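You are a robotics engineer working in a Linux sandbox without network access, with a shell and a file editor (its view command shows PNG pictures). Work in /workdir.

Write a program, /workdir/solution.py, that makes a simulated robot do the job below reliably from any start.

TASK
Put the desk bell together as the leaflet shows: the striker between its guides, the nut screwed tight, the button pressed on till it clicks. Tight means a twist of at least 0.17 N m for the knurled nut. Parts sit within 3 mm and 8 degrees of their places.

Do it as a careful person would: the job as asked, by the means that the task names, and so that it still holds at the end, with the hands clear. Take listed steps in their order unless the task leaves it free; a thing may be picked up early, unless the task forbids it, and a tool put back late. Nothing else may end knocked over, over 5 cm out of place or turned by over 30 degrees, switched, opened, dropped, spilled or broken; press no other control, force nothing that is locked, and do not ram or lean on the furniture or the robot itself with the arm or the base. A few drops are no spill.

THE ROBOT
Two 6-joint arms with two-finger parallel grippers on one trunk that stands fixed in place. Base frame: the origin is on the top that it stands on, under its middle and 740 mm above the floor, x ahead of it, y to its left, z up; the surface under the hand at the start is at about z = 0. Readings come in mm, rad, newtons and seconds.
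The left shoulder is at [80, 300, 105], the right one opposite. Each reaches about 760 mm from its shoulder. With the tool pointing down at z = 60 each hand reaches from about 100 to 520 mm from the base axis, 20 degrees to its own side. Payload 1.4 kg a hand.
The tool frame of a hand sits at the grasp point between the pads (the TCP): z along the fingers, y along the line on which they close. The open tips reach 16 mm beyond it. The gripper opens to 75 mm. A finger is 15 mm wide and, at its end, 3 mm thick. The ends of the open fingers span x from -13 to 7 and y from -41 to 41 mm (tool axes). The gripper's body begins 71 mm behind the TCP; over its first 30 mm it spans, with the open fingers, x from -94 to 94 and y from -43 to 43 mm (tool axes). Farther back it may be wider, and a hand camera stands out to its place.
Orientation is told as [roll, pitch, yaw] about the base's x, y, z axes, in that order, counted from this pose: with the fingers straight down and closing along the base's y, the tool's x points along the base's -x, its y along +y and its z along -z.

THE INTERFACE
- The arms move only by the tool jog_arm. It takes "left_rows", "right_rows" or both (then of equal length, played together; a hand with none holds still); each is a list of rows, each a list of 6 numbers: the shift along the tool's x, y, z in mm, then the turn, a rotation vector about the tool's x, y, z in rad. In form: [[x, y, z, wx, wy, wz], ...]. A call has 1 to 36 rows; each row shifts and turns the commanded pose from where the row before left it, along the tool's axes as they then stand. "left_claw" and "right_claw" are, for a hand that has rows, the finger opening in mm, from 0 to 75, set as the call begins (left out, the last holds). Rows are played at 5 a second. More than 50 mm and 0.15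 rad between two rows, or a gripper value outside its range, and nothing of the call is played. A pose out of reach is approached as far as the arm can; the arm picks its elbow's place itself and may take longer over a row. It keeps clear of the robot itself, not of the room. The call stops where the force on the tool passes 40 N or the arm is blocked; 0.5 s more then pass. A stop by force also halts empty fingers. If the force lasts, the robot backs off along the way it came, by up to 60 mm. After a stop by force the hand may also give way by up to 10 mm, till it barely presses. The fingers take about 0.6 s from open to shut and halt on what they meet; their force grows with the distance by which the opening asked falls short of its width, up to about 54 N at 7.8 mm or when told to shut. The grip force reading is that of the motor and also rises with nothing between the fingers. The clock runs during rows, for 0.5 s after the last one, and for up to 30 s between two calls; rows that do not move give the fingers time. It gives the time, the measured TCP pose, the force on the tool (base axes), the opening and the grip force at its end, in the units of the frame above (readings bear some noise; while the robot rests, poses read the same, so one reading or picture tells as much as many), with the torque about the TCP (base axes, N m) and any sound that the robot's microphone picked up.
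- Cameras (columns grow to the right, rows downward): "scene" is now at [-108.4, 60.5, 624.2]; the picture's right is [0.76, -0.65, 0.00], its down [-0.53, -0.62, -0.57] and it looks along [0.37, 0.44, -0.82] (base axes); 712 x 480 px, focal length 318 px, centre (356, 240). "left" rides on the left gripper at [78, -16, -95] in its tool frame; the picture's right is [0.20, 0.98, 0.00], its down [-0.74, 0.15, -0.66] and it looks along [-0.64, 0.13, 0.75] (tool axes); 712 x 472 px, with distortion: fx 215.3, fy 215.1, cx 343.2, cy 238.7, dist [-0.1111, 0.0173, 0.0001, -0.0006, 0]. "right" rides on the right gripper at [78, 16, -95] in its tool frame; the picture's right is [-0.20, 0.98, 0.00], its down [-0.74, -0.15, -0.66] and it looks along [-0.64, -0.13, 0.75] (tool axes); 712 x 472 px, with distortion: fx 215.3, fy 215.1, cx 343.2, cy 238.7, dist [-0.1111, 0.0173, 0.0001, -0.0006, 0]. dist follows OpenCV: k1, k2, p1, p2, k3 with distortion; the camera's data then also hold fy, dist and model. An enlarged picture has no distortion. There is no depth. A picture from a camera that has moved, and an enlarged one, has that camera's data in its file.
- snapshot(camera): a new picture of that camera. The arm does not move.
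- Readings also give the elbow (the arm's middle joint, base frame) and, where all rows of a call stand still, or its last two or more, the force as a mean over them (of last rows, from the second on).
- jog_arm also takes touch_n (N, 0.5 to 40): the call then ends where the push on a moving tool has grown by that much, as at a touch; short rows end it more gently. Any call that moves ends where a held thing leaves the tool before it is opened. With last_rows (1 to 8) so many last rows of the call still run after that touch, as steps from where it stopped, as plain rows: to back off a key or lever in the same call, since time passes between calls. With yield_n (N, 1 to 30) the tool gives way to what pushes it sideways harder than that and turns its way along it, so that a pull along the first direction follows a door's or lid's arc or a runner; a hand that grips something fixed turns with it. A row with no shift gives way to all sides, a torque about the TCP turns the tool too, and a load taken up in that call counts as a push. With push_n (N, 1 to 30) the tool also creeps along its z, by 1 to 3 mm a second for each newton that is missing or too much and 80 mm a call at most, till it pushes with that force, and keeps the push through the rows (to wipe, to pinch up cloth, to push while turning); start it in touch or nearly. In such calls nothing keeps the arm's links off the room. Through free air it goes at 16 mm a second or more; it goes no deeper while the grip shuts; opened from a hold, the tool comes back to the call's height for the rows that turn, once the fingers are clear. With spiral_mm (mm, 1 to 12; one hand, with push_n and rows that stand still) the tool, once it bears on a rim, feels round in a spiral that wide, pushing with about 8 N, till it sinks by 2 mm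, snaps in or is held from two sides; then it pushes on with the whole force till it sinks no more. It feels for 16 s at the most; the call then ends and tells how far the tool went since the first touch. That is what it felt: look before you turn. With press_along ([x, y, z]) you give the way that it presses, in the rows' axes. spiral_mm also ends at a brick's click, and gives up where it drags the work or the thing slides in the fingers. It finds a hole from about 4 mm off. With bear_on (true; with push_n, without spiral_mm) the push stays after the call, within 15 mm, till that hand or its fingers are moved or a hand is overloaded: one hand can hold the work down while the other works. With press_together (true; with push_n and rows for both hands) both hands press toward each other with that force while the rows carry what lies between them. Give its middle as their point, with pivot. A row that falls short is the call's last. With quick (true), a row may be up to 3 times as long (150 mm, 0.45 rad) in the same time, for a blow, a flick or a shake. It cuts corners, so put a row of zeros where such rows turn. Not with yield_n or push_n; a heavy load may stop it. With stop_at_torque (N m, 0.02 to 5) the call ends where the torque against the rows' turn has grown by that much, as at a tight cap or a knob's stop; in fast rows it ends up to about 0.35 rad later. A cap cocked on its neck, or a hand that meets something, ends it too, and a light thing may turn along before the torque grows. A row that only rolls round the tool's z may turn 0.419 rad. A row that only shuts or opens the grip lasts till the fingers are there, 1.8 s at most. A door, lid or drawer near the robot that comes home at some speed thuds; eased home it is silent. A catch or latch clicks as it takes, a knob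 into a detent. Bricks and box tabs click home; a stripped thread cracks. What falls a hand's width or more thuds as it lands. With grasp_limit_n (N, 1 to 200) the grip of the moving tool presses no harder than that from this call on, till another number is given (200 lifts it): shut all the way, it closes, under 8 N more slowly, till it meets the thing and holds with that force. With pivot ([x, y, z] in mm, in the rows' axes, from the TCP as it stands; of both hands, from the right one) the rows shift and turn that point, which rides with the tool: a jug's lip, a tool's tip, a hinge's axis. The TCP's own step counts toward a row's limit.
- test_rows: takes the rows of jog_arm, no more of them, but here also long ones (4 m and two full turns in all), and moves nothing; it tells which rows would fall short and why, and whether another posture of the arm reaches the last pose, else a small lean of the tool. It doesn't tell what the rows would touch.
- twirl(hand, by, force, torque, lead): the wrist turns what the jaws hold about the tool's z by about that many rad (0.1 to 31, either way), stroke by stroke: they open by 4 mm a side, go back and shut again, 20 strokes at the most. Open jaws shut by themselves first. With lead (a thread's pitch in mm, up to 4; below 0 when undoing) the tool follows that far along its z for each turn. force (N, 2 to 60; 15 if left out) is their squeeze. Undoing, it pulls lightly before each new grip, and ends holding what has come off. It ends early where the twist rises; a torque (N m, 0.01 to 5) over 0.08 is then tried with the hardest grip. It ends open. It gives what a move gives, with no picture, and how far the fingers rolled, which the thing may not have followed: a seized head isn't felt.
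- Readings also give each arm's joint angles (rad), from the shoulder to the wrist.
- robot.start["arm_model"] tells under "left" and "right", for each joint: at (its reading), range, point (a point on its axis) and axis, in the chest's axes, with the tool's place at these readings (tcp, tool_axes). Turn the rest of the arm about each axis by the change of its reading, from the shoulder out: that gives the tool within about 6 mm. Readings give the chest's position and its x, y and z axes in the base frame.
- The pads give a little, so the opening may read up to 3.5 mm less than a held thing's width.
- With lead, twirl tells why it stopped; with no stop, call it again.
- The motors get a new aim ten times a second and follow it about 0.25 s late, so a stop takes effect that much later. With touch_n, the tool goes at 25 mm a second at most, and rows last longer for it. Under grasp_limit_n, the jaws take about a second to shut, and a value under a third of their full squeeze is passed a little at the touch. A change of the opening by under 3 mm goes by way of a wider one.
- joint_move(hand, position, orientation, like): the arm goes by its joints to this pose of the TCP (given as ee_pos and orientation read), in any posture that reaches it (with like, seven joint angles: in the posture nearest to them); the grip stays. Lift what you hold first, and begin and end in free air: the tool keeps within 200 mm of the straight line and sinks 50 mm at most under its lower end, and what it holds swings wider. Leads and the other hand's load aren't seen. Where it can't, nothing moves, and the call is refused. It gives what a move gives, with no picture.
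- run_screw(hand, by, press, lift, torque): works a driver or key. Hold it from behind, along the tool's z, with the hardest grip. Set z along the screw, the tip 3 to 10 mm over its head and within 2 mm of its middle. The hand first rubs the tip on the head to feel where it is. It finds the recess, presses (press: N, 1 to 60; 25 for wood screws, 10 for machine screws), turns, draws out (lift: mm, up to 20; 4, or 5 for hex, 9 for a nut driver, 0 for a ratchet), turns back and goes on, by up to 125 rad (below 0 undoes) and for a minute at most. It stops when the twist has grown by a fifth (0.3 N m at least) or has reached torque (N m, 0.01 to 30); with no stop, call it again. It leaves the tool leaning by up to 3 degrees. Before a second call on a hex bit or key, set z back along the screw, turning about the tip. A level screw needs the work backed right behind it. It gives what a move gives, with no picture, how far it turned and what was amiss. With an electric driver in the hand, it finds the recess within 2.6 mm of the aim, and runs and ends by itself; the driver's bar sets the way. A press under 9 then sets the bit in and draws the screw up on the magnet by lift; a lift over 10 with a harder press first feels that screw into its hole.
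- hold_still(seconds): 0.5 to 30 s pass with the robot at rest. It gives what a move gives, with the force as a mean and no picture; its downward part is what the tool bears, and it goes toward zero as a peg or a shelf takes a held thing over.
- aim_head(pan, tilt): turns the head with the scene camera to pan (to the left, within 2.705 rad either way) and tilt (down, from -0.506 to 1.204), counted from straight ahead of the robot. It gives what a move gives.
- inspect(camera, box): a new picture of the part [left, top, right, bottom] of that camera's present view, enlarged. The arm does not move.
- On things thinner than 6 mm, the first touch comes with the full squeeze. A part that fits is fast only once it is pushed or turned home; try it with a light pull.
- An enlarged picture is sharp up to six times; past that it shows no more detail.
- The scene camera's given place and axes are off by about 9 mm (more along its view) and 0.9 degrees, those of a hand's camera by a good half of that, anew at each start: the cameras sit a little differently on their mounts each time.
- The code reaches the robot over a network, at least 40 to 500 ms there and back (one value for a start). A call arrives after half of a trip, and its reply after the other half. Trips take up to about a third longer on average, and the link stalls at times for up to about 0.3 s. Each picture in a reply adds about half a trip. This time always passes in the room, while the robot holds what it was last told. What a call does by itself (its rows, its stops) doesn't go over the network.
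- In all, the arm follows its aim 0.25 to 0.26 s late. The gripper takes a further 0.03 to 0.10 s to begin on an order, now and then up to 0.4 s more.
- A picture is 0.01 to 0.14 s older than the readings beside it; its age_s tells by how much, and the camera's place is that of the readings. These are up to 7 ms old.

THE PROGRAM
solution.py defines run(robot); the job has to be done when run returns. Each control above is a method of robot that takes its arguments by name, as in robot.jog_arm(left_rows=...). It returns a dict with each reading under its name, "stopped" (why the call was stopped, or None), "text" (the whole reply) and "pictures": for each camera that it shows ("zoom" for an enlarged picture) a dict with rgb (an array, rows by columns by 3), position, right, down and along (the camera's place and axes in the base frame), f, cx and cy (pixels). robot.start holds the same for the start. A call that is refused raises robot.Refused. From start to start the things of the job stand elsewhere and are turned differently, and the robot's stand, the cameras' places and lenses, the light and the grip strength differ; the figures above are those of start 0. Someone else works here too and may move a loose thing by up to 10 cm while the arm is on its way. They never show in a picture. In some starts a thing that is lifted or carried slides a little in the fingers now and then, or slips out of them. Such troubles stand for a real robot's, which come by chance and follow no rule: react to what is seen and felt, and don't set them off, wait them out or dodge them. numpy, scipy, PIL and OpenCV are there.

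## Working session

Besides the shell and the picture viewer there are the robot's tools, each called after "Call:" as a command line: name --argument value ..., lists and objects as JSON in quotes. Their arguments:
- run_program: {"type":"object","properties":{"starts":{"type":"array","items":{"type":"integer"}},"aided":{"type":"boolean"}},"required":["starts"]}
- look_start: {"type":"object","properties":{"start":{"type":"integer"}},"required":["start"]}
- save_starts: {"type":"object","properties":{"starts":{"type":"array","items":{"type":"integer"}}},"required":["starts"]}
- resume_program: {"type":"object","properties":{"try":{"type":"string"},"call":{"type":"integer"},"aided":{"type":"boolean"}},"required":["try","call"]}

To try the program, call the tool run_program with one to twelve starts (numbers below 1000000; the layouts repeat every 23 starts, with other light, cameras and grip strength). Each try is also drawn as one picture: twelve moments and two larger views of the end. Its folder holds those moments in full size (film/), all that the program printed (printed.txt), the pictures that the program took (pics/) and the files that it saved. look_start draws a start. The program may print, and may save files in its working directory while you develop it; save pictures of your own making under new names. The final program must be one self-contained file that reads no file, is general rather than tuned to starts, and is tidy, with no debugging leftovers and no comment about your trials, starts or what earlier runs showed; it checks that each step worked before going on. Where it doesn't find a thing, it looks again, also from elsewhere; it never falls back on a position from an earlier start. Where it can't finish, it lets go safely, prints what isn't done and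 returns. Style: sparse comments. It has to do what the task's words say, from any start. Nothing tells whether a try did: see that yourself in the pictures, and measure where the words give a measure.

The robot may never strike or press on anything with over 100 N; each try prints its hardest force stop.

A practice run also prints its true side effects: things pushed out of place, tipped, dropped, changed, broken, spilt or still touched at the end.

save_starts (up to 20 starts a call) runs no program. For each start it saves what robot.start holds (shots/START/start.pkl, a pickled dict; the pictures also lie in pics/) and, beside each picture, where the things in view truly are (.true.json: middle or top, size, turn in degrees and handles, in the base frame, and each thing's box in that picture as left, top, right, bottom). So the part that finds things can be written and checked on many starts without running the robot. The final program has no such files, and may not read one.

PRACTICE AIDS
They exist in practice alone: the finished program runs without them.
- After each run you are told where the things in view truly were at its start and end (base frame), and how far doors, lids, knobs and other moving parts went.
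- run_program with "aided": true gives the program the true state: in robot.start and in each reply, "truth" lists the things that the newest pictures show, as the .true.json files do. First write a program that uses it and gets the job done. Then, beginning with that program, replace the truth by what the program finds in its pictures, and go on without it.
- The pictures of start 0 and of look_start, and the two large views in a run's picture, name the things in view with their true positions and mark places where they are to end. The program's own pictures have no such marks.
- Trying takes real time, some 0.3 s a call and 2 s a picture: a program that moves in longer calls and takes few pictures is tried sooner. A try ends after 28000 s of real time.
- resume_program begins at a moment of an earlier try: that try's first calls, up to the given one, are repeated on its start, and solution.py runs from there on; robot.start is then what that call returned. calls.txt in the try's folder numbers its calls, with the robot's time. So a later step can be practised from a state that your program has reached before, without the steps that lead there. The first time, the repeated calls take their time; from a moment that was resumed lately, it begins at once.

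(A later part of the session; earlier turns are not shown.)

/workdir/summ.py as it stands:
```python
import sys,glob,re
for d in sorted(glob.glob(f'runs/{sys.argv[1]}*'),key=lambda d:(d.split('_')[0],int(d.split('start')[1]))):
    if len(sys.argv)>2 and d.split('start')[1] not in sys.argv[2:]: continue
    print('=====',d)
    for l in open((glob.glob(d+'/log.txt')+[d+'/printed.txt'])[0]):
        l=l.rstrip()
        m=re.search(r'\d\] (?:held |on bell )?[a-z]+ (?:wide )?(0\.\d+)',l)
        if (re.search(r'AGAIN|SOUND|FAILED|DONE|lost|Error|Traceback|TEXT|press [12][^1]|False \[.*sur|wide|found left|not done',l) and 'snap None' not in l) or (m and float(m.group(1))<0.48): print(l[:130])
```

Call:
run_program --starts '[495,496,497,498,499,500,501,502,503,504,505,506]'

```text
start 495: the program ran to its end; ended at 779 s after 509 calls; force stops 0; side effects: none; picture: runs/076_start495/film.png
truly, at the start (base frame, mm): bell foot middle [285.0, 145.0, 28.0], turned 62.0 degrees; bell striker middle [249.0, 495.0, 8.0], turned 167.0 degrees; bell spacer middle [583.0, 450.0, 11.0], turned 129.0 degrees; fibre washer middle [384.0, 399.0, 16.0], turned -129.0 degrees; bell gong middle [259.0, 322.0, 14.0], turned 5.0 degrees; bell plunger middle [447.0, 476.0, 36.0], turned -129.0 degrees; knurled nut middle [151.0, 196.0, 5.0], turned -159.0 degrees; bell button middle [101.0, 123.0, 6.0], turned 105.0 degrees; bell parts board middle [416.0, 438.0, 13.0], turned -129.0 degrees; bell leaflet middle [485.0, 40.0, 133.0], turned -139.0 degrees
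truly, at the end (base frame, mm): bell foot middle [284.0, 145.0, 28.0], turned 59.0 degrees; bell striker middle [288.0, 152.0, 20.0], turned 57.0 degrees; bell gong middle [285.0, 146.0, 31.0], turned -140.0 degrees; bell plunger middle [285.0, 145.0, 48.0], turned -85.0 degrees; knurled nut middle [284.0, 145.0, 50.0], turned 59.0 degrees; bell button middle [285.0, 145.0, 75.0], turned 46.0 degrees; bell leaflet middle [485.0, 40.0, 133.0], turned -139.0 degrees; bell parts board middle [418.0, 439.0, 13.0], turned -130.0 degrees
DONE

start 496: the program ran to its end; ended at 708 s after 505 calls; force stops 0; side effects: none; picture: runs/076_start496/film.png
truly, at the start (base frame, mm): bell foot middle [229.0, 451.0, 28.0], turned 60.0 degrees; bell striker middle [348.0, 485.0, 8.0], turned -7.0 degrees; bell spacer middle [418.0, 269.0, 11.0], turned -23.0 degrees; bell gong middle [372.0, 354.0, 14.0], turned -14.0 degrees; bell plunger middle [468.0, 630.0, 36.0], turned -103.0 degrees; knurled nut middle [229.0, 332.0, 5.0], turned 110.0 degrees; bell button middle [190.0, 258.0, 6.0], turned 109.0 degrees; bell parts board middle [456.0, 582.0, 13.0], turned -103.0 degrees
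truly, at the end (base frame, mm): bell foot middle [227.0, 449.0, 28.0], turned 57.0 degrees; bell striker middle [231.0, 455.0, 20.0], turned 54.0 degrees; bell spacer middle [227.0, 450.0, 28.0], turned 119.0 degrees; bell gong middle [227.0, 450.0, 31.0], turned 89.0 degrees; bell plunger middle [227.0, 449.0, 48.0], turned -179.0 degrees; knurled nut middle [227.0, 449.0, 50.0], turned -169.0 degrees; bell button middle [227.0, 449.0, 75.0], turned -136.0 degrees; bell parts board middle [458.0, 583.0, 13.0], turned -104.0 degrees
DONE

start 497: the program ran to its end; ended at 1074 s after 803 calls; force stops 0; side effects: none; picture: runs/076_start497/film.png
truly, at the start (base frame, mm): bell foot middle [112.0, 118.0, 28.0], turned -159.0 degrees; bell striker middle [1.0, 240.0, 8.0], turned 149.0 degrees; bell spacer middle [103.0, 468.0, 11.0], turned 17.0 degrees; fibre washer middle [244.0, 266.0, 16.0], turned -74.0 degrees; bell gong middle [224.0, 23.0, 14.0], turned 39.0 degrees; bell plunger middle [217.0, 362.0, 36.0], turned -74.0 degrees; knurled nut middle [143.0, 23.0, 5.0], turned 119.0 degrees; bell button middle [101.0, -37.0, 6.0], turned 113.0 degrees; bell leaflet middle [436.0, 237.0, 133.0], turned -101.0 degrees; bell parts board middle [230.0, 315.0, 13.0], turned -74.0 degrees; printer hood middle [215.0, -550.0, 40.0], turned -90.0 degrees; ribbon cassette middle [95.0, -540.0, 14.0], turned -90.0 degrees
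truly, at the end (base frame, mm): bell foot middle [113.0, 118.0, 28.0], turned -161.0 degrees; fibre washer middle [112.0, 118.0, 41.0], turned -73.0 degrees; bell gong middle [112.0, 119.0, 31.0], turned 100.0 degrees; bell plunger middle [113.0, 118.0, 48.0], turned -80.0 degrees; knurled nut middle [113.0, 118.0, 50.0], turned -154.0 degrees; bell button middle [113.0, 119.0, 75.0], turned 142.0 degrees; printer hood middle [215.0, -550.0, 40.0], turned -90.0 degrees; bell parts board middle [232.0, 315.0, 13.0], turned -75.0 degrees; bell leaflet middle [436.0, 237.0, 133.0], turned -101.0 degrees
DONE

start 498: the program ran to its end; ended at 739 s after 491 calls; force stops 0; side effects: none; picture: runs/076_start498/film.png
truly, at the start (base frame, mm): bell foot middle [343.0, 260.0, 28.0], turned -42.0 degrees; bell striker middle [214.0, 327.0, 8.0], turned -77.0 degrees; bell spacer middle [321.0, 358.0, 11.0], turned 49.0 degrees; fibre washer middle [444.0, 340.0, 16.0], turned -118.0 degrees; bell gong middle [170.0, 142.0, 14.0], turned 120.0 degrees; bell plunger middle [492.0, 428.0, 36.0], turned -118.0 degrees; knurled nut middle [226.0, 255.0, 5.0], turned -114.0 degrees; bell button middle [70.0, 99.0, 6.0], turned 84.0 degrees; bell parts board middle [468.0, 384.0, 13.0], turned -118.0 degrees; bell leaflet middle [547.0, 172.0, 133.0], turned -131.0 degrees
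truly, at the end (base frame, mm): bell foot middle [341.0, 260.0, 28.0], turned -44.0 degrees; bell spacer middle [341.0, 259.0, 28.0], turned 114.0 degrees; fibre washer middle [341.0, 259.0, 41.0], turned -57.0 degrees; bell gong middle [341.0, 259.0, 31.0], turned 69.0 degrees; knurled nut middle [341.0, 260.0, 50.0], turned -49.0 degrees; bell button middle [342.0, 260.0, 75.0], turned 8.0 degrees; bell leaflet middle [547.0, 172.0, 133.0], turned -131.0 degrees; bell parts board middle [469.0, 385.0, 13.0], turned -119.0 degrees
DONE

start 499: the program ran to its end; ended at 978 s after 673 calls; force stops 0; side effects: none; picture: runs/076_start499/film.png
truly, at the start (base frame, mm): bell foot middle [423.0, 288.0, 28.0], turned 134.0 degrees; bell striker middle [326.0, 339.0, 8.0], turned -80.0 degrees; bell spacer middle [410.0, 406.0, 11.0], turned 54.0 degrees; fibre washer middle [523.0, 378.0, 16.0], turned -121.0 degrees; bell gong middle [281.0, 100.0, 14.0], turned -28.0 degrees; knurled nut middle [258.0, 337.0, 5.0], turned 150.0 degrees; bell button middle [120.0, 234.0, 6.0], turned 64.0 degrees; bell parts board middle [548.0, 420.0, 13.0], turned -121.0 degrees; bell leaflet middle [524.0, 91.0, 133.0], turned -127.0 degrees
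truly, at the end (base frame, mm): bell foot middle [383.0, 221.0, 28.0], turned 129.0 degrees; bell striker middle [378.0, 227.0, 20.0], turned 128.0 degrees; bell spacer middle [383.0, 221.0, 28.0], turned -41.0 degrees; fibre washer middle [383.0, 221.0, 41.0], turned -71.0 degrees; bell gong middle [383.0, 221.0, 31.0], turned 79.0 degrees; knurled nut middle [383.0, 221.0, 50.0], turned -164.0 degrees; bell button middle [383.0, 221.0, 75.0], turned 158.0 degrees; bell leaflet middle [524.0, 91.0, 133.0], turned -127.0 degrees; bell parts board middle [548.0, 419.0, 13.0], turned -121.0 degrees
DONE

start 500: the program ran to its end; ended at 898 s after 582 calls; force stops 0; side effects: none; picture: runs/076_start500/film.png
truly, at the start (base frame, mm): bell foot middle [363.0, 373.0, 28.0], turned 7.0 degrees; bell striker middle [251.0, 495.0, 8.0], turned -136.0 degrees; bell spacer middle [320.0, 581.0, 11.0], turned 171.0 degrees; fibre washer middle [456.0, 446.0, 16.0], turned -152.0 degrees; bell gong middle [298.0, 224.0, 14.0], turned 15.0 degrees; bell plunger middle [544.0, 493.0, 36.0], turned -152.0 degrees; knurled nut middle [257.0, 400.0, 5.0], turned -118.0 degrees; bell button middle [278.0, 316.0, 6.0], turned -167.0 degrees; bell parts board middle [500.0, 470.0, 13.0], turned -152.0 degrees
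truly, at the end (base frame, mm): bell foot middle [362.0, 373.0, 28.0], turned 4.0 degrees; bell striker middle [370.0, 373.0, 20.0], turned 2.0 degrees; bell spacer middle [363.0, 373.0, 28.0], turned 47.0 degrees; fibre washer middle [363.0, 373.0, 41.0], turned 102.0 degrees; bell gong middle [363.0, 373.0, 31.0], turned -49.0 degrees; bell plunger middle [363.0, 373.0, 48.0], turned 126.0 degrees; knurled nut middle [362.0, 373.0, 50.0], turned 17.0 degrees; bell button middle [363.0, 373.0, 75.0], turned 132.0 degrees; bell parts board middle [499.0, 470.0, 13.0], turned -152.0 degrees; bell leaflet middle [577.0, 122.0, 133.0], turned -137.0 degrees
DONE

start 501: the program ran to its end; ended at 864 s after 484 calls; force stops 0; side effects: none; picture: runs/076_start501/film.png
truly, at the start (base frame, mm): bell foot middle [284.0, 239.0, 28.0], turned -50.0 degrees; bell striker middle [174.0, 290.0, 8.0], turned -14.0 degrees; bell spacer middle [333.0, 399.0, 11.0], turned -106.0 degrees; fibre washer middle [376.0, 315.0, 16.0], turned -140.0 degrees; bell gong middle [187.0, 137.0, 14.0], turned 99.0 degrees; bell plunger middle [453.0, 379.0, 36.0], turned -140.0 degrees; knurled nut middle [120.0, 212.0, 5.0], turned 175.0 degrees; bell button middle [104.0, 120.0, 6.0], turned 22.0 degrees; bell parts board middle [415.0, 347.0, 13.0], turned -140.0 degrees; bell leaflet middle [504.0, 59.0, 133.0], turned -130.0 degrees
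truly, at the end (base frame, mm): bell foot middle [283.0, 240.0, 28.0], turned -53.0 degrees; bell spacer middle [284.0, 239.0, 28.0], turned 119.0 degrees; fibre washer middle [284.0, 240.0, 41.0], turned 102.0 degrees; bell gong middle [284.0, 240.0, 31.0], turned 38.0 degrees; bell plunger middle [283.0, 240.0, 48.0], turned -76.0 degrees; knurled nut middle [283.0, 240.0, 50.0], turned 52.0 degrees; bell button middle [284.0, 240.0, 75.0], turned -16.0 degrees; bell parts board middle [416.0, 347.0, 13.0], turned -140.0 degrees; bell leaflet middle [504.0, 59.0, 133.0], turned -130.0 degrees
DONE

start 502: the program ran to its end; ended at 850 s after 579 calls; force stops 0; side effects: none; picture: runs/076_start502/film.png
truly, at the start (base frame, mm): bell foot middle [388.0, 360.0, 28.0], turned 60.0 degrees; bell striker middle [292.0, 490.0, 8.0], turned -35.0 degrees; bell spacer middle [202.0, 369.0, 11.0], turned 25.0 degrees; fibre washer middle [551.0, 398.0, 16.0], turned -137.0 degrees; bell gong middle [342.0, 260.0, 14.0], turned -44.0 degrees; bell plunger middle [625.0, 465.0, 36.0], turned -137.0 degrees; knurled nut middle [279.0, 387.0, 5.0], turned 124.0 degrees; bell button middle [123.0, 390.0, 6.0], turned -112.0 degrees
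truly, at the end (base frame, mm): bell foot middle [388.0, 360.0, 28.0], turned 53.0 degrees; bell striker middle [392.0, 366.0, 20.0], turned 48.0 degrees; bell spacer middle [388.0, 360.0, 28.0], turned -173.0 degrees; bell gong middle [389.0, 360.0, 31.0], turned -148.0 degrees; bell plunger middle [388.0, 360.0, 48.0], turned -67.0 degrees; knurled nut middle [388.0, 360.0, 50.0], turned -13.0 degrees; bell button middle [388.0, 360.0, 75.0], turned 171.0 degrees; bell parts board middle [587.0, 432.0, 13.0], turned -137.0 degrees; bell leaflet middle [618.0, 180.0, 133.0], turned -131.0 degrees
DONE

start 503: the program ran to its end; ended at 849 s after 517 calls; force stops 0; side effects: none; picture: runs/076_start503/film.png
truly, at the start (base frame, mm): bell foot middle [273.0, 225.0, 28.0], turned -17.0 degrees; bell spacer middle [572.0, 474.0, 11.0], turned 84.0 degrees; fibre washer middle [398.0, 291.0, 16.0], turned -135.0 degrees; bell gong middle [250.0, 92.0, 14.0], turned -46.0 degrees; bell plunger middle [468.0, 361.0, 36.0], turned -135.0 degrees; knurled nut middle [116.0, 151.0, 5.0], turned -142.0 degrees; bell button middle [201.0, 153.0, 6.0], turned -126.0 degrees; bell parts board middle [433.0, 327.0, 13.0], turned -135.0 degrees; bell leaflet middle [520.0, 99.0, 133.0], turned -135.0 degrees
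truly, at the end (base frame, mm): bell foot middle [272.0, 224.0, 28.0], turned -19.0 degrees; fibre washer middle [272.0, 224.0, 41.0], turned -79.0 degrees; bell gong middle [272.0, 224.0, 31.0], turned 60.0 degrees; bell plunger middle [272.0, 225.0, 48.0], turned 111.0 degrees; knurled nut middle [272.0, 224.0, 50.0], turned -51.0 degrees; bell button middle [272.0, 225.0, 75.0], turned -7.0 degrees; bell parts board middle [434.0, 326.0, 13.0], turned -135.0 degrees; bell leaflet middle [520.0, 99.0, 133.0], turned -135.0 degrees
DONE

start 504: the program ran to its end; ended at 657 s after 474 calls; force stops 0; side effects: none; picture: runs/076_start504/film.png
truly, at the start (base frame, mm): bell foot middle [311.0, 268.0, 28.0], turned 136.0 degrees; bell striker middle [356.0, 585.0, 8.0], turned -26.0 degrees; bell spacer middle [264.0, 363.0, 11.0], turned -169.0 degrees; fibre washer middle [471.0, 441.0, 16.0], turned -143.0 degrees; bell gong middle [330.0, 452.0, 14.0], turned 163.0 degrees; bell plunger middle [551.0, 501.0, 36.0], turned -143.0 degrees; knurled nut middle [355.0, 347.0, 5.0], turned 81.0 degrees; bell button middle [195.0, 292.0, 6.0], turned -112.0 degrees; bell parts board middle [511.0, 471.0, 13.0], turned -143.0 degrees
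truly, at the end (base frame, mm): bell foot middle [309.0, 269.0, 28.0], turned 134.0 degrees; bell striker middle [304.0, 274.0, 20.0], turned 132.0 degrees; bell spacer middle [310.0, 269.0, 28.0], turned -115.0 degrees; fibre washer middle [310.0, 269.0, 41.0], turned -93.0 degrees; bell gong middle [310.0, 269.0, 31.0], turned 21.0 degrees; bell plunger middle [309.0, 269.0, 48.0], turned 117.0 degrees; knurled nut middle [309.0, 269.0, 50.0], turned 131.0 degrees; bell button middle [309.0, 269.0, 75.0], turned -61.0 degrees; bell leaflet middle [488.0, 156.0, 133.0], turned -128.0 degrees; bell parts board middle [512.0, 470.0, 13.0], turned -144.0 degrees
DONE

start 505: the program ran to its end; ended at 1113 s after 716 calls; force stops 0; side effects: none; picture: runs/076_start505/film.png
truly, at the start (base frame, mm): bell foot middle [430.0, 633.0, 28.0], turned 26.0 degrees; bell striker middle [342.0, 380.0, 8.0], turned 75.0 degrees; bell spacer middle [261.0, 423.0, 11.0], turned 35.0 degrees; fibre washer middle [491.0, 336.0, 16.0], turned -123.0 degrees; bell gong middle [270.0, 297.0, 14.0], turned 64.0 degrees; knurled nut middle [230.0, 161.0, 5.0], turned -53.0 degrees; bell button middle [291.0, 180.0, 6.0], turned -136.0 degrees; bell parts board middle [519.0, 378.0, 13.0], turned -123.0 degrees
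truly, at the end (base frame, mm): bell foot middle [430.0, 632.0, 28.0], turned 25.0 degrees; bell striker middle [437.0, 635.0, 20.0], turned 22.0 degrees; bell spacer middle [429.0, 633.0, 28.0], turned 123.0 degrees; bell gong middle [429.0, 632.0, 31.0], turned 100.0 degrees; knurled nut middle [430.0, 632.0, 50.0], turned 144.0 degrees; bell button middle [429.0, 632.0, 75.0], turned 36.0 degrees; bell parts board middle [520.0, 379.0, 13.0], turned -124.0 degrees
DONE

start 506: the program ran to its end; ended at 708 s after 472 calls; force stops 0; side effects: none; picture: runs/076_start506/film.png
truly, at the start (base frame, mm): bell foot middle [376.0, 316.0, 28.0], turned -31.0 degrees; bell striker middle [333.0, 417.0, 8.0], turned 178.0 degrees; bell spacer middle [422.0, 439.0, 11.0], turned 176.0 degrees; fibre washer middle [515.0, 464.0, 16.0], turned -131.0 degrees; bell gong middle [199.0, 180.0, 14.0], turned 120.0 degrees; bell plunger middle [581.0, 539.0, 36.0], turned -131.0 degrees; knurled nut middle [257.0, 392.0, 5.0], turned -163.0 degrees; bell button middle [155.0, 297.0, 6.0], turned 129.0 degrees; bell leaflet middle [563.0, 111.0, 133.0], turned -135.0 degrees; bell parts board middle [548.0, 502.0, 13.0], turned -131.0 degrees
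truly, at the end (base frame, mm): bell foot middle [392.0, 247.0, 28.0], turned -32.0 degrees; bell striker middle [398.0, 244.0, 20.0], turned -37.0 degrees; bell spacer middle [392.0, 247.0, 28.0], turned 29.0 degrees; fibre washer middle [392.0, 247.0, 41.0], turned -156.0 degrees; bell gong middle [393.0, 248.0, 31.0], turned -25.0 degrees; bell plunger middle [392.0, 248.0, 48.0], turned -93.0 degrees; knurled nut middle [392.0, 247.0, 50.0], turned 59.0 degrees; bell button middle [392.0, 248.0, 75.0], turned -12.0 degrees; bell leaflet middle [563.0, 111.0, 133.0], turned -135.0 degrees; bell parts board middle [548.0, 502.0, 13.0], turned -131.0 degrees
DONE
```

```bash
cd /workdir && python summ.py 076 | cut -c1-190
```

```text
===== runs/076_start495
DONE
===== runs/076_start496
 132.1 [33] spacer 0.079 False [403.61 264.42  -0.01] -179.999 moved [0. 0. 0.] sur 0.296 scale 1.002
 132.1 [34] spacer 0.152 False [403.61 264.42  -0.01] -179.999 moved [0. 0. 0.] sur 0.296 scale 0.958
 132.1 AGAIN the spacer is not where it was
 141.2 found left spacer 0.667 [334.36 255.35   0.  ] -0.001
DONE
===== runs/076_start497
  68.9 AGAIN the hand can not get over the foot
  82.6 found left spacer 0.707 [ 92.76 474.74  -0.  ] -0.001
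 670.4 [134] plunger 0.422 True [206.91 366.38   7.91] -153.744 moved [ 0.69 -0.06 -0.  ] sur 12.033 scale 0.997
 672.7 [135] plunger 0.439 True [206.97 366.25   7.85] -153.744 moved [ 0.06 -0.13 -0.07] sur 4.886 scale 0.986
 743.6 SOUND/STOP jog_arm None stopped in row 9 (left hand): the held thing left the tool; the commanded pose is now the measured 
 743.6 TEXT jog_arm ['stopped in row 9 (left hand): the held thing left the tool; the commanded pose is now the measured one']
 744.4 AGAIN the button is not held as it was
 745.8 lost button 0.000 [104.31 114.61 103.39]
 746.9 [159] on bell button 0.247 [-0.92  1.5  67.86] [-2.87  0.46 63.05] [ 0.16  1.37 -0.  ]
 755.4 [162] on bell button 0.175 [ 1.37  0.09 69.43] [ 1.48 -0.26 69.69] [-1.36 -0.67  0.  ]
 760.5 [165] on bell button 0.211 [ 0.75  1.14 74.76] [-1.74  2.84 69.57] [-0.42 -1.4   0.  ]
 765.2 [168] on bell button 0.238 [-0.2   0.89 66.31] [-1.73  0.78 64.11] [1.18 1.73 0.  ]
 769.5 [171] on bell button 0.171 [ 0.29  1.21 72.89] [ 2.12  0.64 74.36] [-0.95 -0.24  0.  ]
 775.6 [174] on bell button 0.243 [ 0.82  0.14 67.58] [ 0.75  1.68 63.7 ] [-0.43 -1.34 -0.  ]
 781.1 [177] on bell button 0.171 [ 1.08 -1.61 72.92] [-3.46 -4.55 77.58] [ 0.93 -0.39  0.  ]
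 781.1 AGAIN the hand can not get over the foot
 783.8 AGAIN the button does not sit right
 791.6 found left button 0.813 [ 98.68 -33.01   0.  ] -0.000
 843.1 SOUND/STOP jog_arm thud stopped in row 10 (left hand): the held thing left the tool; the commanded pose is now the measured
 843.1 TEXT jog_arm ['stopped in row 10 (left hand): the held thing left the tool; the commanded pose is now the measured one']
 843.9 AGAIN the arm was stopped on its way
 845.0 lost button 0.000 [102.12  -2.24 109.49]
 850.1 found left button0 0.913 [100.43 -72.35   0.  ] 84.742
 864.2 AGAIN no clear way for the arm
 873.7 found left button0 0.912 [100.93 -73.12   0.  ] 84.994
 888.1 AGAIN no clear way for the arm
 897.5 found left button0 0.920 [100.81 -72.6    0.  ] 85.089
 910.9 AGAIN no clear way for the arm
 920.1 found left button0 0.915 [101.02 -72.46   0.  ] 85.021
 976.2 AGAIN the button had to be stood up
 986.4 found left button 0.886 [183.97  59.94   0.  ] 0.000
DONE
===== runs/076_start498
DONE
===== runs/076_start499
  62.5 [6] foot 0.105 False [406.13 287.2   -0.01] 133.168 moved [0. 0. 0.] sur 0.581 scale 0.938
  62.5 [7] foot 0.109 False [406.13 287.2   -0.01] 133.168 moved [0. 0. 0.] sur 0.581 scale 0.999
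  62.5 AGAIN the foot is not where it was
  71.9 found left foot 0.808 [368.37 218.6    0.  ] 0.000
 169.1 SOUND/STOP jog_arm None stopped in row 12 (left hand): the held thing left the tool; the commanded pose is now the measured
 169.1 TEXT jog_arm ['stopped in row 12 (left hand): the held thing left the tool; the commanded pose is now the measured one']
 170.1 AGAIN the arm was stopped on its way
 171.3 lost spacer 0.000 [372.51 259.25 104.26]
 191.1 found left spacer0 0.704 [366.79 428.59  -0.  ] -69.442
 238.5 SOUND/STOP jog_arm None stopped in row 4 (left hand): the held thing left the tool; the commanded pose is now the measured 
 238.5 TEXT jog_arm ['stopped in row 4 (left hand): the held thing left the tool; the commanded pose is now the measured one']
 239.4 AGAIN the spacer is not held as it was
 240.7 lost spacer 0.000 [360.36 448.99  47.2 ]
 251.3 found left spacer0 0.770 [363.98 450.25  -0.  ] -68.635
 316.2 AGAIN the spacer had to be stood up
 325.2 found left spacer 0.767 [340.32 352.35   0.  ] 0.000
 858.4 [196] plunger 0.437 True [556.8  466.96   8.12] -157.491 moved [-8.18 -2.58 -0.02] sur 0.305 scale 0.997
DONE
===== runs/076_start500
 149.5 AGAIN the striker has to be gripped anew
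 412.7 [99] nut 0.060 False [253.35 406.25   0.01] -146.251 moved [0. 0. 0.] sur 0.204 scale 0.982
 412.7 [100] nut 0.125 False [253.35 406.25   0.01] -146.251 moved [0. 0. 0.] sur 0.204 scale 0.914
 412.7 AGAIN the nut is not where it was
 423.9 found left nut 0.780 [315.8  430.85   0.  ] -0.000
DONE
===== runs/076_start501
DONE
===== runs/076_start502
  86.4 found left button 0.854 [139.07 386.68  -0.  ] 0.000
 101.9 [12] striker 0.285 False [301.73 495.56   0.06] -34.753 moved [0. 0. 0.] sur 6.351 scale 0.981
 101.9 [13] striker 0.228 False [301.73 495.56   0.06] -34.753 moved [0. 0. 0.] sur 6.351 scale 1.041
 101.9 AGAIN the striker is not where it was
 113.7 found left striker 0.639 [360.74 542.66   0.  ] 41.138
 187.6 [38] held striker 0.465 d [ 0.37  0.14 -1.39] [ 0.45 -0.37 -0.41] y 0.227 scale 0.989
 189.6 [39] held striker wide 0.464 d [ 0.    0.13 -0.36] [ 1.61  1.13 -0.47] y 0.152 scale 0.998
DONE
===== runs/076_start503
 105.6 [12] striker 0.104 False [170.04 350.63   0.01] 34.068 moved [0. 0. 0.] sur 0.049 scale 0.974
 105.6 [13] striker 0.198 False [170.04 350.63   0.01] 34.068 moved [0. 0. 0.] sur 0.049 scale 0.915
 105.6 AGAIN the striker is not where it was
 116.3 found left striker 0.694 [226.27 347.64   0.  ] 6.042
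 305.2 [72] gong 0.447 True [250.07  90.38  -0.1 ] -0.000 moved [-1.69 -6.   -0.1 ] sur 15.719 scale 0.970
DONE
===== runs/076_start504
DONE
===== runs/076_start505
 136.9 [26] held striker 0.446 d [-0.31  0.09 -0.21] [ 0.73  0.2  -0.69] y -0.116 scale 1.001
 139.0 [27] held striker 0.345 d [-0.23 -0.25 -0.36] [0.48 1.04 0.91] y -0.460 scale 1.000
 141.0 [28] held striker wide 0.751 d [0.11 0.07 0.38] [-0.28  8.48  0.18] y -0.142 scale 1.001
 213.2 aside [-0.12  0.71] gap 0.282 lean [0.26 0.19]
 334.9 [83] held washer 0.459 d [-1.06 -0.09 -1.38] [-0.16  0.38  0.  ] y 0.565 scale 0.987
 336.9 [84] held washer 0.478 d [-1.79 -0.22  1.27] [ 0.64  0.55 -0.  ] y 0.705 scale 0.996
 338.9 [85] held washer wide 0.651 d [2.46 0.61 3.62] [ 0.18  9.7  -0.06] y -0.119 scale 1.033
 338.9 AGAIN a pose is out of reach
 344.3 AGAIN a pose is out of reach
 345.7 AGAIN a pose is out of reach
 359.8 AGAIN the washer has to be gripped anew
DONE
===== runs/076_start506
  59.2 [5] foot 0.187 False [379.39 316.96  -0.  ] -28.925 moved [0. 0. 0.] sur 0.825 scale 0.961
  59.2 [6] foot 0.228 False [379.39 316.96  -0.  ] -28.925 moved [0. 0. 0.] sur 0.825 scale 0.885
  59.2 AGAIN the foot is not where it was
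  67.0 found left foot 0.704 [400.91 248.79   0.  ] -0.000
 182.8 [36] held spacer 0.392 d [-0.69  0.25 -4.  ] [-1.05 -0.36 -0.  ] y -0.274 scale 0.974
 184.5 [37] held spacer 0.329 d [ 0.25 -0.02  0.39] [0.42 0.24 0.  ] y -0.030 scale 1.003
 186.3 [38] held spacer wide 0.789 d [-0.01 -0.01 -6.18] [0.2  0.61 0.  ] y 0.000 scale 0.964
DONE
```

```bash
cd /workdir && awk '$1>843 && $1<990' runs/076_start497/log.txt | cut -c1-200; cat src/e_plan.py
```

```text
 843.1 SOUND/STOP jog_arm thud stopped in row 10 (left hand): the held thing left the tool; the commanded pose is now the measured one
 843.1 TEXT jog_arm ['stopped in row 10 (left hand): the held thing left the tool; the commanded pose is now the measured one']
 843.9 AGAIN the arm was stopped on its way
 845.0 lost button 0.000 [102.12  -2.24 109.49]
 850.1 [207] match button0 0.913 [100.43 -72.35   0.  ] True 0.954 [-1.34  0.06  0.02  0.12]
 850.1 [208] match button0 0.912 [100.43 -72.35   0.  ] True 0.954 [-1.34  0.06  0.02  0.12]
 850.1 [209] match button0 0.678 [299.42  54.98   0.  ] True 0.993 [0.11 0.05 0.02 0.14]
 850.1 [210] match button0 0.686 [299.31  54.88   0.  ] True 0.978 [0.11 0.06 0.01 0.14]
 850.1 found left button0 0.913 [100.43 -72.35   0.  ] 84.742
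 857.1 [211] match button0 0.696 [ 99.8  -72.61   0.  ] True 0.998 [-1.03  0.07  0.02  0.17]
 857.1 [212] match button0 0.606 [ 99.75 -73.08   0.  ] True 0.989 [-1.03  0.07  0.02  0.17]
 864.2 [213] match button0 0.666 [ 98.88 -72.08   0.  ] True 1.004 [-1.15  0.02  0.    0.13]
 864.2 [214] match button0 0.682 [ 98.82 -72.7    0.  ] True 1.002 [-1.07  0.   -0.    0.13]
 864.2 [215] match button0 0.691 [ 98.83 -72.67   0.  ] True 1.001 [-1.06 -0.   -0.    0.14]
 864.2 [216] match button0 0.667 [ 98.88 -72.08   0.  ] True 1.004 [-1.15  0.02  0.    0.13]
 864.2 [217] match button0 0.690 [ 98.83 -72.67   0.  ] True 1.001 [-1.06 -0.   -0.    0.14]
 864.2 AGAIN no clear way for the arm
 873.7 [218] match button0 0.912 [100.93 -73.12   0.  ] True 0.955 [-1.34  0.06  0.02  0.12]
 873.7 [219] match button0 0.912 [100.93 -73.12   0.  ] True 0.955 [-1.34  0.06  0.02  0.12]
 873.7 [220] match button0 0.911 [100.93 -73.12   0.  ] True 0.955 [-1.34  0.06  0.02  0.12]
 873.7 [221] match button0 0.684 [300.14  54.58   0.  ] True 0.995 [0.11 0.05 0.02 0.15]
 873.7 [222] match button0 0.581 [ 156.94 -130.19    0.  ] True 0.954 [-1.17  0.06  0.03  0.12]
 873.7 [223] match button0 0.679 [300.01  54.49  -0.  ] True 0.977 [0.11 0.06 0.01 0.14]
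 873.7 found left button0 0.912 [100.93 -73.12   0.  ] 84.994
 880.8 [224] match button0 0.718 [ 99.95 -72.19   0.  ] True 0.987 [-1.03  0.07  0.04  0.17]
 880.8 [225] match button0 0.619 [ 99.91 -72.53  -0.  ] True 0.986 [-1.04  0.05  0.02  0.18]
 888.1 [226] match button0 0.645 [ 99.55 -72.04  -0.  ] True 1.002 [-1.13 -0.02  0.    0.13]
 888.1 [227] match button0 0.658 [ 99.49 -72.68   0.  ] True 1.000 [-1.06 -0.01  0.02  0.13]
 888.1 [228] match button0 0.658 [ 99.49 -72.68   0.  ] True 1.000 [-1.06 -0.01  0.02  0.13]
 888.1 [229] match button0 0.645 [ 99.55 -72.04   0.  ] True 1.002 [-1.13 -0.02  0.    0.13]
 888.1 [230] match button0 0.672 [ 99.5  -72.65   0.  ] True 1.000 [-1.05 -0.01  0.02  0.13]
 888.1 AGAIN no clear way for the arm
 897.5 [231] match button 0.563 [100.87 -70.19   0.  ] True 0.985 [-1.36  0.05  0.01  0.13]
 897.5 [232] match button0 0.920 [100.81 -72.6    0.  ] True 0.956 [-1.34  0.05  0.02  0.13]
 897.5 [233] match button0 0.919 [100.81 -72.6    0.  ] True 0.956 [-1.34  0.05  0.02  0.13]
 897.5 [234] match button0 0.919 [100.81 -72.6    0.  ] True 0.956 [-1.34  0.05  0.02  0.13]
 897.5 [235] match button0 0.563 [ 159.36 -135.2     0.  ] True 0.971 [-0.57  0.04  0.01  0.14]
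 897.5 [236] match button0 0.673 [299.79  55.26   0.  ] True 0.991 [0.12 0.04 0.02 0.15]
 897.5 [237] match button0 0.552 [299.6   54.61   0.  ] True 0.978 [0.12 0.05 0.02 0.15]
 897.5 [238] match button0 0.685 [299.66  55.18   0.  ] True 0.977 [0.11 0.05 0.02 0.14]
 897.5 [239] match button0 0.688 [299.69  55.18   0.  ] True 0.978 [0.11 0.05 0.02 0.14]
 897.5 found left button0 0.920 [100.81 -72.6    0.  ] 85.089
 903.7 [240] match button0 0.668 [ 99.82 -72.13   0.  ] True 1.003 [-1.05  0.04  0.04  0.16]
 903.7 [241] match button0 0.601 [ 99.74 -72.67   0.  ] True 0.991 [-1.03  0.04 -0.    0.16]
 903.7 [242] match button0 0.601 [ 99.74 -72.67   0.  ] True 0.991 [-1.03  0.04 -0.    0.16]
 910.9 [243] match button0 0.733 [100.46 -72.83   0.  ] True 1.004 [-1.12  0.    0.03  0.13]
 910.9 [244] match button0 0.697 [100.4 -73.4   0. ] True 1.003 [-1.02 -0.01  0.02  0.13]
 910.9 [245] match button0 0.738 [100.45 -72.83  -0.  ] True 1.004 [-1.12  0.    0.03  0.13]
 910.9 [246] match button0 0.697 [100.4 -73.4  -0. ] True 1.003 [-1.02 -0.01  0.02  0.13]
 910.9 AGAIN no clear way for the arm
 920.1 [247] match button0 0.915 [101.02 -72.46   0.  ] True 0.955 [-1.34  0.06  0.02  0.13]
 920.1 [248] match button0 0.911 [101.02 -72.46   0.  ] True 0.955 [-1.34  0.06  0.02  0.13]
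 920.1 [249] match button0 0.911 [101.02 -72.46   0.  ] True 0.955 [-1.34  0.06  0.02  0.13]
 920.1 [250] match button0 0.687 [300.04  55.43   0.  ] True 0.994 [0.11 0.04 0.01 0.15]
 920.1 [251] match button0 0.554 [299.81  54.78   0.  ] True 0.977 [0.12 0.06 0.03 0.14]
 920.1 [252] match button0 0.688 [299.94  55.36   0.  ] True 0.979 [0.1  0.05 0.01 0.14]
 920.1 [253] match button0 0.576 [311.28  63.43   0.  ] True 1.006 [0.   0.   0.   0.19]
 920.1 found left button0 0.915 [101.02 -72.46   0.  ] 85.021
 927.3 [254] match button0 0.695 [ 99.92 -72.33   0.  ] True 0.992 [-1.02  0.06  0.02  0.15]
 927.3 [255] match button0 0.595 [ 99.88 -72.69  -0.  ] True 0.990 [-1.02  0.06  0.02  0.15]
 927.3 [256] match button0 0.693 [ 99.92 -72.33   0.  ] True 0.991 [-1.02  0.06  0.02  0.15]
 934.5 [257] match button0 0.665 [ 99.7  -72.79   0.  ] True 1.000 [-1.08 -0.    0.02  0.13]
 934.5 [258] match button0 0.694 [ 99.76 -72.17   0.  ] True 1.001 [-1.18  0.01 -0.    0.13]
 934.5 [259] match button0 0.693 [ 99.76 -72.17   0.  ] True 1.001 [-1.17  0.02  0.    0.12]
 934.5 [260] match button0 0.665 [ 99.7  -72.79  -0.  ] True 1.000 [-1.08 -0.    0.02  0.13]
 934.5 [261] match button0 0.431 [ 98.85 -72.65   0.  ] True 0.984 [-1.06 -0.   -0.    0.13]
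 945.6 [262] match button0 0.702 [100.28 -71.7    0.  ] True 1.003 [-1.08  0.02  0.01  0.13]
 945.6 [263] match button0 0.456 [100.23 -72.01   0.  ] True 1.002 [-1.09  0.02  0.01  0.13]
 945.6 [264] match button0 0.702 [100.28 -71.7    0.  ] True 1.003 [-1.08  0.02  0.01  0.13]
 945.6 [265] match button0 0.702 [100.28 -71.7    0.  ] True 1.003 [-1.08  0.02  0.01  0.13]
 945.6 [266] match button0 0.451 [100.22 -72.     0.  ] True 1.001 [-1.09  0.02  0.01  0.13]
 945.6 identify [('button0', 0.7), ('button0', 0.69), ('button0', 0.7)]
 945.6 [267] button 0.683 True [100.22 -71.64   0.  ] 85.077 moved [-0.06  0.05  0.  ] sur 0.035 scale 1.004
 947.8 grip button0 0.500 16 False [ 1.44  0.19  2.08  0.38  1.47 -0.19]
 952.8 [268] button 0.851 True [100.02 -71.34  -0.03] 84.893 moved [-0.2   0.3  -0.03] sur 1.292 scale 1.003
 955.1 [269] button 0.840 True [ 99.82 -71.29  -0.04] 84.855 moved [-0.2   0.05 -0.01] sur 3.387 scale 1.003
 957.3 [270] button 0.824 True [ 99.41 -71.4   -0.03] 84.810 moved [-0.41 -0.11  0.01] sur 6.275 scale 1.006
 957.3 miss [-0.11  0.67 -0.03] -0.170
 957.3 before [ 0.67  0.18 -0.03]
 959.9 shut 15.000 35.100
 959.9 [271] held button 0.763 d [ 0.93 -0.19  1.1 ] [-0.12 -0.7   0.33] y 0.023 scale 1.009
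 962.5 [272] held button 0.815 d [0.18 0.06 0.1 ] [ 0.   -0.14 -0.03] y 0.045 scale 1.001
 968.4 [273] held button 0.716 d [0.33 0.06 0.16] [-0.    0.2  -0.17] y 0.004 scale 1.003
 976.2 AGAIN the button had to be stood up
 986.4 [274] match button 0.886 [183.97  59.94   0.  ] True 0.978 [-1.09  0.04  0.01  0.16]
 986.4 [275] match button1 0.719 [183.5   60.58   0.  ] True 0.968 [-1.1   0.04  0.05  0.16]
 986.4 [276] match button 0.854 [183.91  59.96  -0.  ] True 0.975 [-1.13  0.04  0.03  0.15]
 986.4 [277] match button1 0.704 [183.45  60.61   0.  ] True 0.965 [-1.13  0.04  0.03  0.15]
 986.4 found left button 0.886 [183.97  59.94   0.  ] 0.000


PAD = np.array([(6.4, 15.8), (-5.5, 15.6), (-29.4, -15), (6.7, -15)])
HULL = np.array([(x, y, z) for x in (-94, -60, -25, 10) for y in (-45, 0, 45) for z in (-71, -101, -140)]
                + [(x, y, z) for x in (45, 72, 98) for y in (-38, 6) for z in (-74, -120)], float)
FINGER = ((6, 2, 16), (-6, 2, 16), (7, 6, -5), (-22, 6, -5), (7, 14, -30), (-20, 14, -30), (-42, 8, -30),
          (7, 18, -52), (-58, 10, -52))
FINGER_BALLS = ((0, 0, 6, 12), (2, 10, -37, 13), (-34, 4, -24, 15), (-2, 17, -66, 16), (-59, -6, -72, 42))
CAMERA_BALLS = ((81, -21, -72, 10), (87, -17, -104, 19))
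MAST = np.array([(0, 0, 0), (-165.0, 0, 600)])
TILTS = (0, 0.12, 0.25, 0.38, 0.5, 0.62, 0.72, -0.15, -0.3, -0.42, -0.55, -0.7)


def in_hand(tilt, tips):
    """The pose, in the tool's frame, of an upright thing with the lowest fingertip that high on it.
    Its x points to the camera's side, to which the hand leans by tilt."""
    up, out = np.array([-np.sin(tilt), 0, -np.cos(tilt)]), np.array([np.cos(tilt), 0, -np.sin(tilt)])
    h, o = PAD @ up[::2], PAD @ out[::2]
    h, low = h - h.min() - 3, h.min()
    cuts = [o[i] + (o[i - 1] - o[i]) * h[i] / (h[i] - h[i - 1]) for i in range(4) if h[i] * h[i - 1] < 0]
    return pose(np.c_[out, np.cross(up, out), up], out * np.mean(cuts) + up * (low - tips))


class Grip:
    """A way to hold a part: its pose in the tool's frame, its width there, and whether it can go on the bell so."""

    def __init__(self, part, tilt, turn=0.0, handle=None, roll=0.0):
        x, y, self.width, tips = handle or (0, 0, 2 * part.radius, part.tips)
        self.part, self.tilt, self.opening, self.thin = part, tilt, min(75, self.width + 16), tips == 0
        tips = max(tips, abs(roll) * self.opening / 2 - part.rest)
        self.point = np.array([x, y, tips + 3])
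        self.pose = in_hand(tilt, tips) @ turned(upright(yaw=turn) @ upright([-x, -y, 0]), [roll, 0, 0], UP * (tips + 3))
        self.level = Grip(part, tilt, turn, handle) if roll else self
        self.cost = 3 * abs(tilt) + 0.5 * abs(np.sin(turn)) + 0.3 * bool(handle) + 15 * abs(roll)
        self.fits = not handle or -18 * np.cos(turn) - 36 * max(tilt, 0) > 13.2

    def restated(self):
        """The same hold, told for the upright part."""
        grip = copy.copy(self)
        if self.part is not self.part.whole:
            grip.part, grip.pose, grip.level = self.part.whole, self.pose @ self.part.pose, grip
            grip.point = apply(inv(self.part.pose), self.point)
        return grip

    def pads(self):
        return np.array([(x, s * self.width / 2, z) for x, z in PAD for s in (-1, 1)])

    def height(self, T, level=0.0):
        """How far the tool can sink from T before the fingers meet the table or the part meets that level."""
        rim = outline(self.part.solids, apply(inv(self.pose), [0, 1e3, 0]))[0]
        return min(apply(T, self.pads())[:, 2].min(), apply(T @ self.pose, rim)[:, 2].min() - level)


def grips(part):
    """All ways to hold a part, the best first."""
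    ways = list(itertools.product(TILTS, (0, -0.2, 0.2) if part in (STRIKER, SPACER, NUT, BUTTON) else (0,)))
    if part is STRIKER:
        found = [Grip(part, t, a) for t in TILTS for a in (0, -0.2, 0.2, -0.4, 0.4) if t < 0.4 or abs(a) < 0.3]
        found += [Grip(part, t, PI) for t in TILTS if t > -0.2]
        found += [Grip(part, t, PI + a, (HAMMER[0], 0, 11, 7.2), roll) for t, roll in ways for a in np.arange(-10, 10) * 0.31]
    else:
        found = [Grip(part, t, a, roll=roll) for t, roll in ways for a in ((0,) if part.round else (0, PI))]
        found += [Grip(part, t, a, handle) for t in TILTS for a in (-PI / 2, PI / 2) for handle in part.handles]
    return sorted(found, key=lambda grip: grip.cost)


def to_segment(P, a, b):
    s = np.clip((P - a) @ (b - a) / ((b - a) @ (b - a)), 0, 1)
    return np.linalg.norm(P - a - np.outer(s, b - a), axis=1)


def backed(T, W, rise):
    """A tool pose drawn back from a thing at W: along the fingers from the table, straight up from a peg or the bell."""
    return shifted(T, rise * (T[:3, 2] / T[2, 2] if W[2, 3] < 4 else UP))


class Room:
    """What stands where, and the ways for the hand between it."""

    def __init__(self, arm):
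        self.arm, self.chain = arm, arm.chain
        self.places, self.built, self.strays, self.leaflet, self.tried = {}, {}, set(), None, []

    def to_leaflet(self, P):
        if self.leaflet is None:
            return np.full(len(P), 1e3)
        x, y, z = apply(inv(self.leaflet), P).T
        return np.max([abs(x) - 210, z * 0.5 - y * 0.866 - 84, y - 97, z - 265], 0)

    def clearance(self, links, opening):
        """About how far, in mm, the hand is from where the robot would hold it off its own body."""
        T, _, joints = self.chain.frames(links - self.arm.body.x[:6])
        balls = np.r_[[(x, s * (opening / 2 + y), z, r) for s in (-1, 1) for x, y, z, r in FINGER_BALLS], CAMERA_BALLS]
        P, base = apply(T, balls[:, :3]), np.r_[self.chain.base, 44]
        gaps = [to_segment(P, base - [0, 71, 0], base + [0, 71, 0]) - 39, np.linalg.norm(P - joints[1], axis=1) - 44,
                to_segment(P, joints[1], joints[2]) - 27, to_segment(P, *MAST) - 65]
        return (gaps - balls[:, 3]).min()

    def gap(self, links, opening, skip=(), load=()):
        """The least room, in mm, round the hand and what it carries."""
        T, _, joints = self.chain.frames(links)
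        tips = [(x, s * (opening / 2 + y), z) for s in (-1, 1) for x, y, z in FINGER]
        hull = apply(T, HULL)
        P = np.r_[hull, apply(T, [*tips, *load])]
        base = np.r_[self.chain.base, 0]
        gaps = [hull[:, 2] - 8, self.to_leaflet(P) - 15, self.to_leaflet(joints[2:]) - 60,
                to_segment(np.r_[P, joints[3:]], *MAST) - 55, np.linalg.norm(joints[3:, :2], axis=1) - 78,
                to_segment(P, base, base + 100 * UP) - 34, to_segment(P, joints[1], joints[2]) - 22,
                (abs(P - base) - [36, 100, 6]).max(1)]
        bell = [(42, 6), (39, 13), (24, 19), (8, POST_TOP)] + [(part.reach, part.height + z) for part, z in self.built.items()]
        margin = 1 if any(part.whole in self.strays for part in skip) else 5
        for part, W in self.places.items():
            if part not in skip:
                d = np.linalg.norm(P[:, :2] - W[:2, 3], axis=1)
                for radius, top in bell if part is FOOT else [(part.reach, part.height)]:
                    gaps.append(np.maximum(d - radius, P[:, 2] - W[2, 3] - top) - margin)
        return min(g.min() for g in gaps)

    def stances(self, W, grip, rise, turning, side=0.0):
        """Tool poses for a grip on a thing at W from which it can rise that far, as (cost, pose, clearance), the best first."""
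        found, back, n = [], inv(grip.pose), 16 if self.chain.polar(W[:3, 3])[0] > 170 else 48
        for a in np.arange(-n, n) * PI / n if turning else [0]:
            T = W @ upright(yaw=a) @ back
            links = self.chain.rough(T)
            if self.arm.slack(links) > 0:
                high = self.chain.rough(backed(T, W, rise))
                slack = min(self.arm.slack(links), self.arm.slack(high))
                clearance = slack > 0 and min(self.clearance(q, grip.opening) for q in (links, high))
                if slack > 0 and clearance > -3:
                    cost = 0.4 * abs(abs(links[5]) - side) + 8 * max(0.12 - slack, 0) + 1.5 * max(0.75 - links[2], 0)
                    cost += 2 * sum(abs(T - B)[:3, :3].max() < 0.3 and abs(T - B).max() < 25 for B in self.tried)
                    found.append((cost + 0.25 * max(16 - clearance, 0) + 0.4 * max(4 - clearance, 0), T, clearance))
        return sorted(found, key=lambda c: c[0])

    def stance(self, W, grip, rise, turning, side=0.0, skip=()):
        best = None
        for cost, T, clearance in self.stances(W, grip, rise, turning, side):
            if best and cost > best[0]:
                break
            path = [self.chain.rough(backed(T, W, z * rise)) for z in (1, 0.5, 0, 0.5, 1)]
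            gap = min(self.gap(q, grip.opening, skip) for q in path[:3:2])
            cost += 0.05 * max(20 - gap, 0)
            if gap > 0 and (not best or cost < best[0]) and (clearance > 12 or self.arm.allows(path)):
                best = cost, T
        return best

    def free(self, links, skip=(), load=()):
        return self.gap(links, self.arm.width, skip, load) > 12 and self.clearance(links, self.arm.width) > 15

    def raised(self, T, rise, out=0):
        """True joint angles for the pose, lifted, taken up to out mm toward mid-reach and leant as the arm needs."""
        away, tip = self.chain.outward(T[:3, 3]), apply(T, TIP)
        shift = rise * UP + away * np.clip(290 - self.chain.polar(tip)[0], -out, out)
        for lean in np.arange(0, 1.0, 0.08):
            links = self.chain.rough(shifted(turned(T, np.cross(away, UP) * lean, tip), shift))
            if self.arm.slack(links) > -0.02:
                return links

    def way(self, B, load):
        """A path from here to the tool pose B: up, across and down. A load stays low where there is room for that."""
        def room(path):
            return np.min([(self.gap(q, arm.width, load=load), self.clearance(q, arm.width)) for q in path], 0)

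        arm, best = self.arm, (14, None)
        A, a, b = arm.tool, arm.links, self.chain.solve(B)
        low = np.array([apply(T, [TIP, *load])[:, 2].min() for T in (A, B)])
        wanted = np.minimum(room([a, b]) - 1, [6, 14])
        ramps = [(0, 35, 0), (0, 55, 0)] * bool(len(load))
        for inward, height, out in [*ramps, *itertools.product((0, 1), (80, 110, 150, 200), (0, 40, 80, 130))]:
            rises = np.maximum([height, max(height, 77)] - low, 0)
            high = [self.raised(T, rise, out) if rise > 3 or out else q for T, rise, q in zip((A, B), rises, (a, b))]
            if any(q is None for q in high):
                continue
            if inward:
                high = [high[0], drawn_in(high[0]), drawn_in(high[1]), high[1]]
            across = np.concatenate([np.linspace(p, q, 2 + int(abs(q - p).max() / 0.07)) for p, q in zip(high, high[1:])])
            dip = min(apply(self.chain.fk(q), [TIP, *load])[:, 2].min() for q in across)
            legs = [p + (q - p) * s for p, q in ((a, high[0]), (b, high[-1])) for s in (0.33, 0.67)]
            needed = wanted if height >= 80 else [12, wanted[1]]
            short = max(*(needed - room(across)), *(wanted - room(legs) - [6, 0]), min(height - 4, 72) - dip)
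            if short < best[0]:
                best = short, [a, *high, b]
            if short <= 0:
                break
        if not best[1]:
            raise Again('no clear way for the arm')
        return [q for p, r in zip(best[1], best[1][1:]) if abs(r - p).max() > 0.003 for q in arm.swing(p, r)] or [b]
```

```bash
cd /workdir && awk '$1>325 && $1<400' runs/076_start505/log.txt | cut -c1-200
```

```text
 334.9 centred [0.32 0.56]
 334.9 [83] held washer 0.459 d [-1.06 -0.09 -1.38] [-0.16  0.38  0.  ] y 0.565 scale 0.987
 336.9 [84] held washer 0.478 d [-1.79 -0.22  1.27] [ 0.64  0.55 -0.  ] y 0.705 scale 0.996
 338.9 [85] held washer wide 0.651 d [2.46 0.61 3.62] [ 0.18  9.7  -0.06] y -0.119 scale 1.033
 338.9 [86] foot 0.729 True [423.54 634.85   0.  ] 26.110 moved [ 0.09 -0.04 -0.  ] sur 0.908 scale 1.000
 338.9 aside [1.11 3.33] gap -1.268 lean [ -4.27 -10.36]
 338.9 AGAIN a pose is out of reach
 344.3 AGAIN a pose is out of reach
 345.7 AGAIN a pose is out of reach
 351.5 [87] held washer 0.608 d [-0.15 -0.02 -0.15] [-0.11  0.1  -0.  ] y -0.098 scale 0.998
 359.8 AGAIN the washer has to be gripped anew
 369.4 [88] match washer0 0.740 [313.69 387.51   0.  ] True 0.997 [-0.61  0.99  0.86  0.24]
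 369.4 [89] match washer0 0.413 [312.56 386.8    0.  ] True 0.984 [-0.6   0.97  0.84  0.25]
 374.9 [90] match washer0 0.723 [315.02 388.05   0.  ] True 0.996 [-0.62  0.94  0.79  0.22]
 374.9 [91] match washer0 0.407 [315.42 386.76   0.  ] True 0.985 [-0.62  0.89  0.78  0.22]
 383.7 [92] match washer0 0.722 [313.92 388.72  -0.  ] True 0.995 [-0.46  0.71  0.62  0.22]
 383.7 identify [('washer0', 0.74), ('washer0', 0.72), ('washer0', 0.72)]
 383.7 [93] washer 0.716 True [313.94 388.68  -0.  ] -0.002 moved [ 0.25  1.17 -0.  ] sur 0.042 scale 0.996
 386.3 grip washer0 -0.150 22 False [-0.35  0.38  1.85  1.06  1.56  0.05]
 391.9 [94] washer 0.706 True [312.93 388.86   0.01] -157.502 moved [-1.01  0.18  0.01] sur 1.618 scale 1.001
 394.8 [95] washer 0.673 True [313.38 388.33  -0.02] -157.502 moved [ 0.45 -0.53 -0.02] sur 14.115 scale 1.001
 397.7 [96] washer 0.663 True [313.19 388.5   -0.01] -157.502 moved [-0.19  0.17  0.01] sur 3.302 scale 1.001
 397.7 miss [-0.47  0.74 -0.85] 0.865
 399.6 [97] washer 0.668 True [313.2  388.51  -0.  ] -157.502 moved [0.01 0.01 0.  ] sur 1.279 scale 1.002
 399.6 miss [-0.49  0.85 -1.08] 0.971
```

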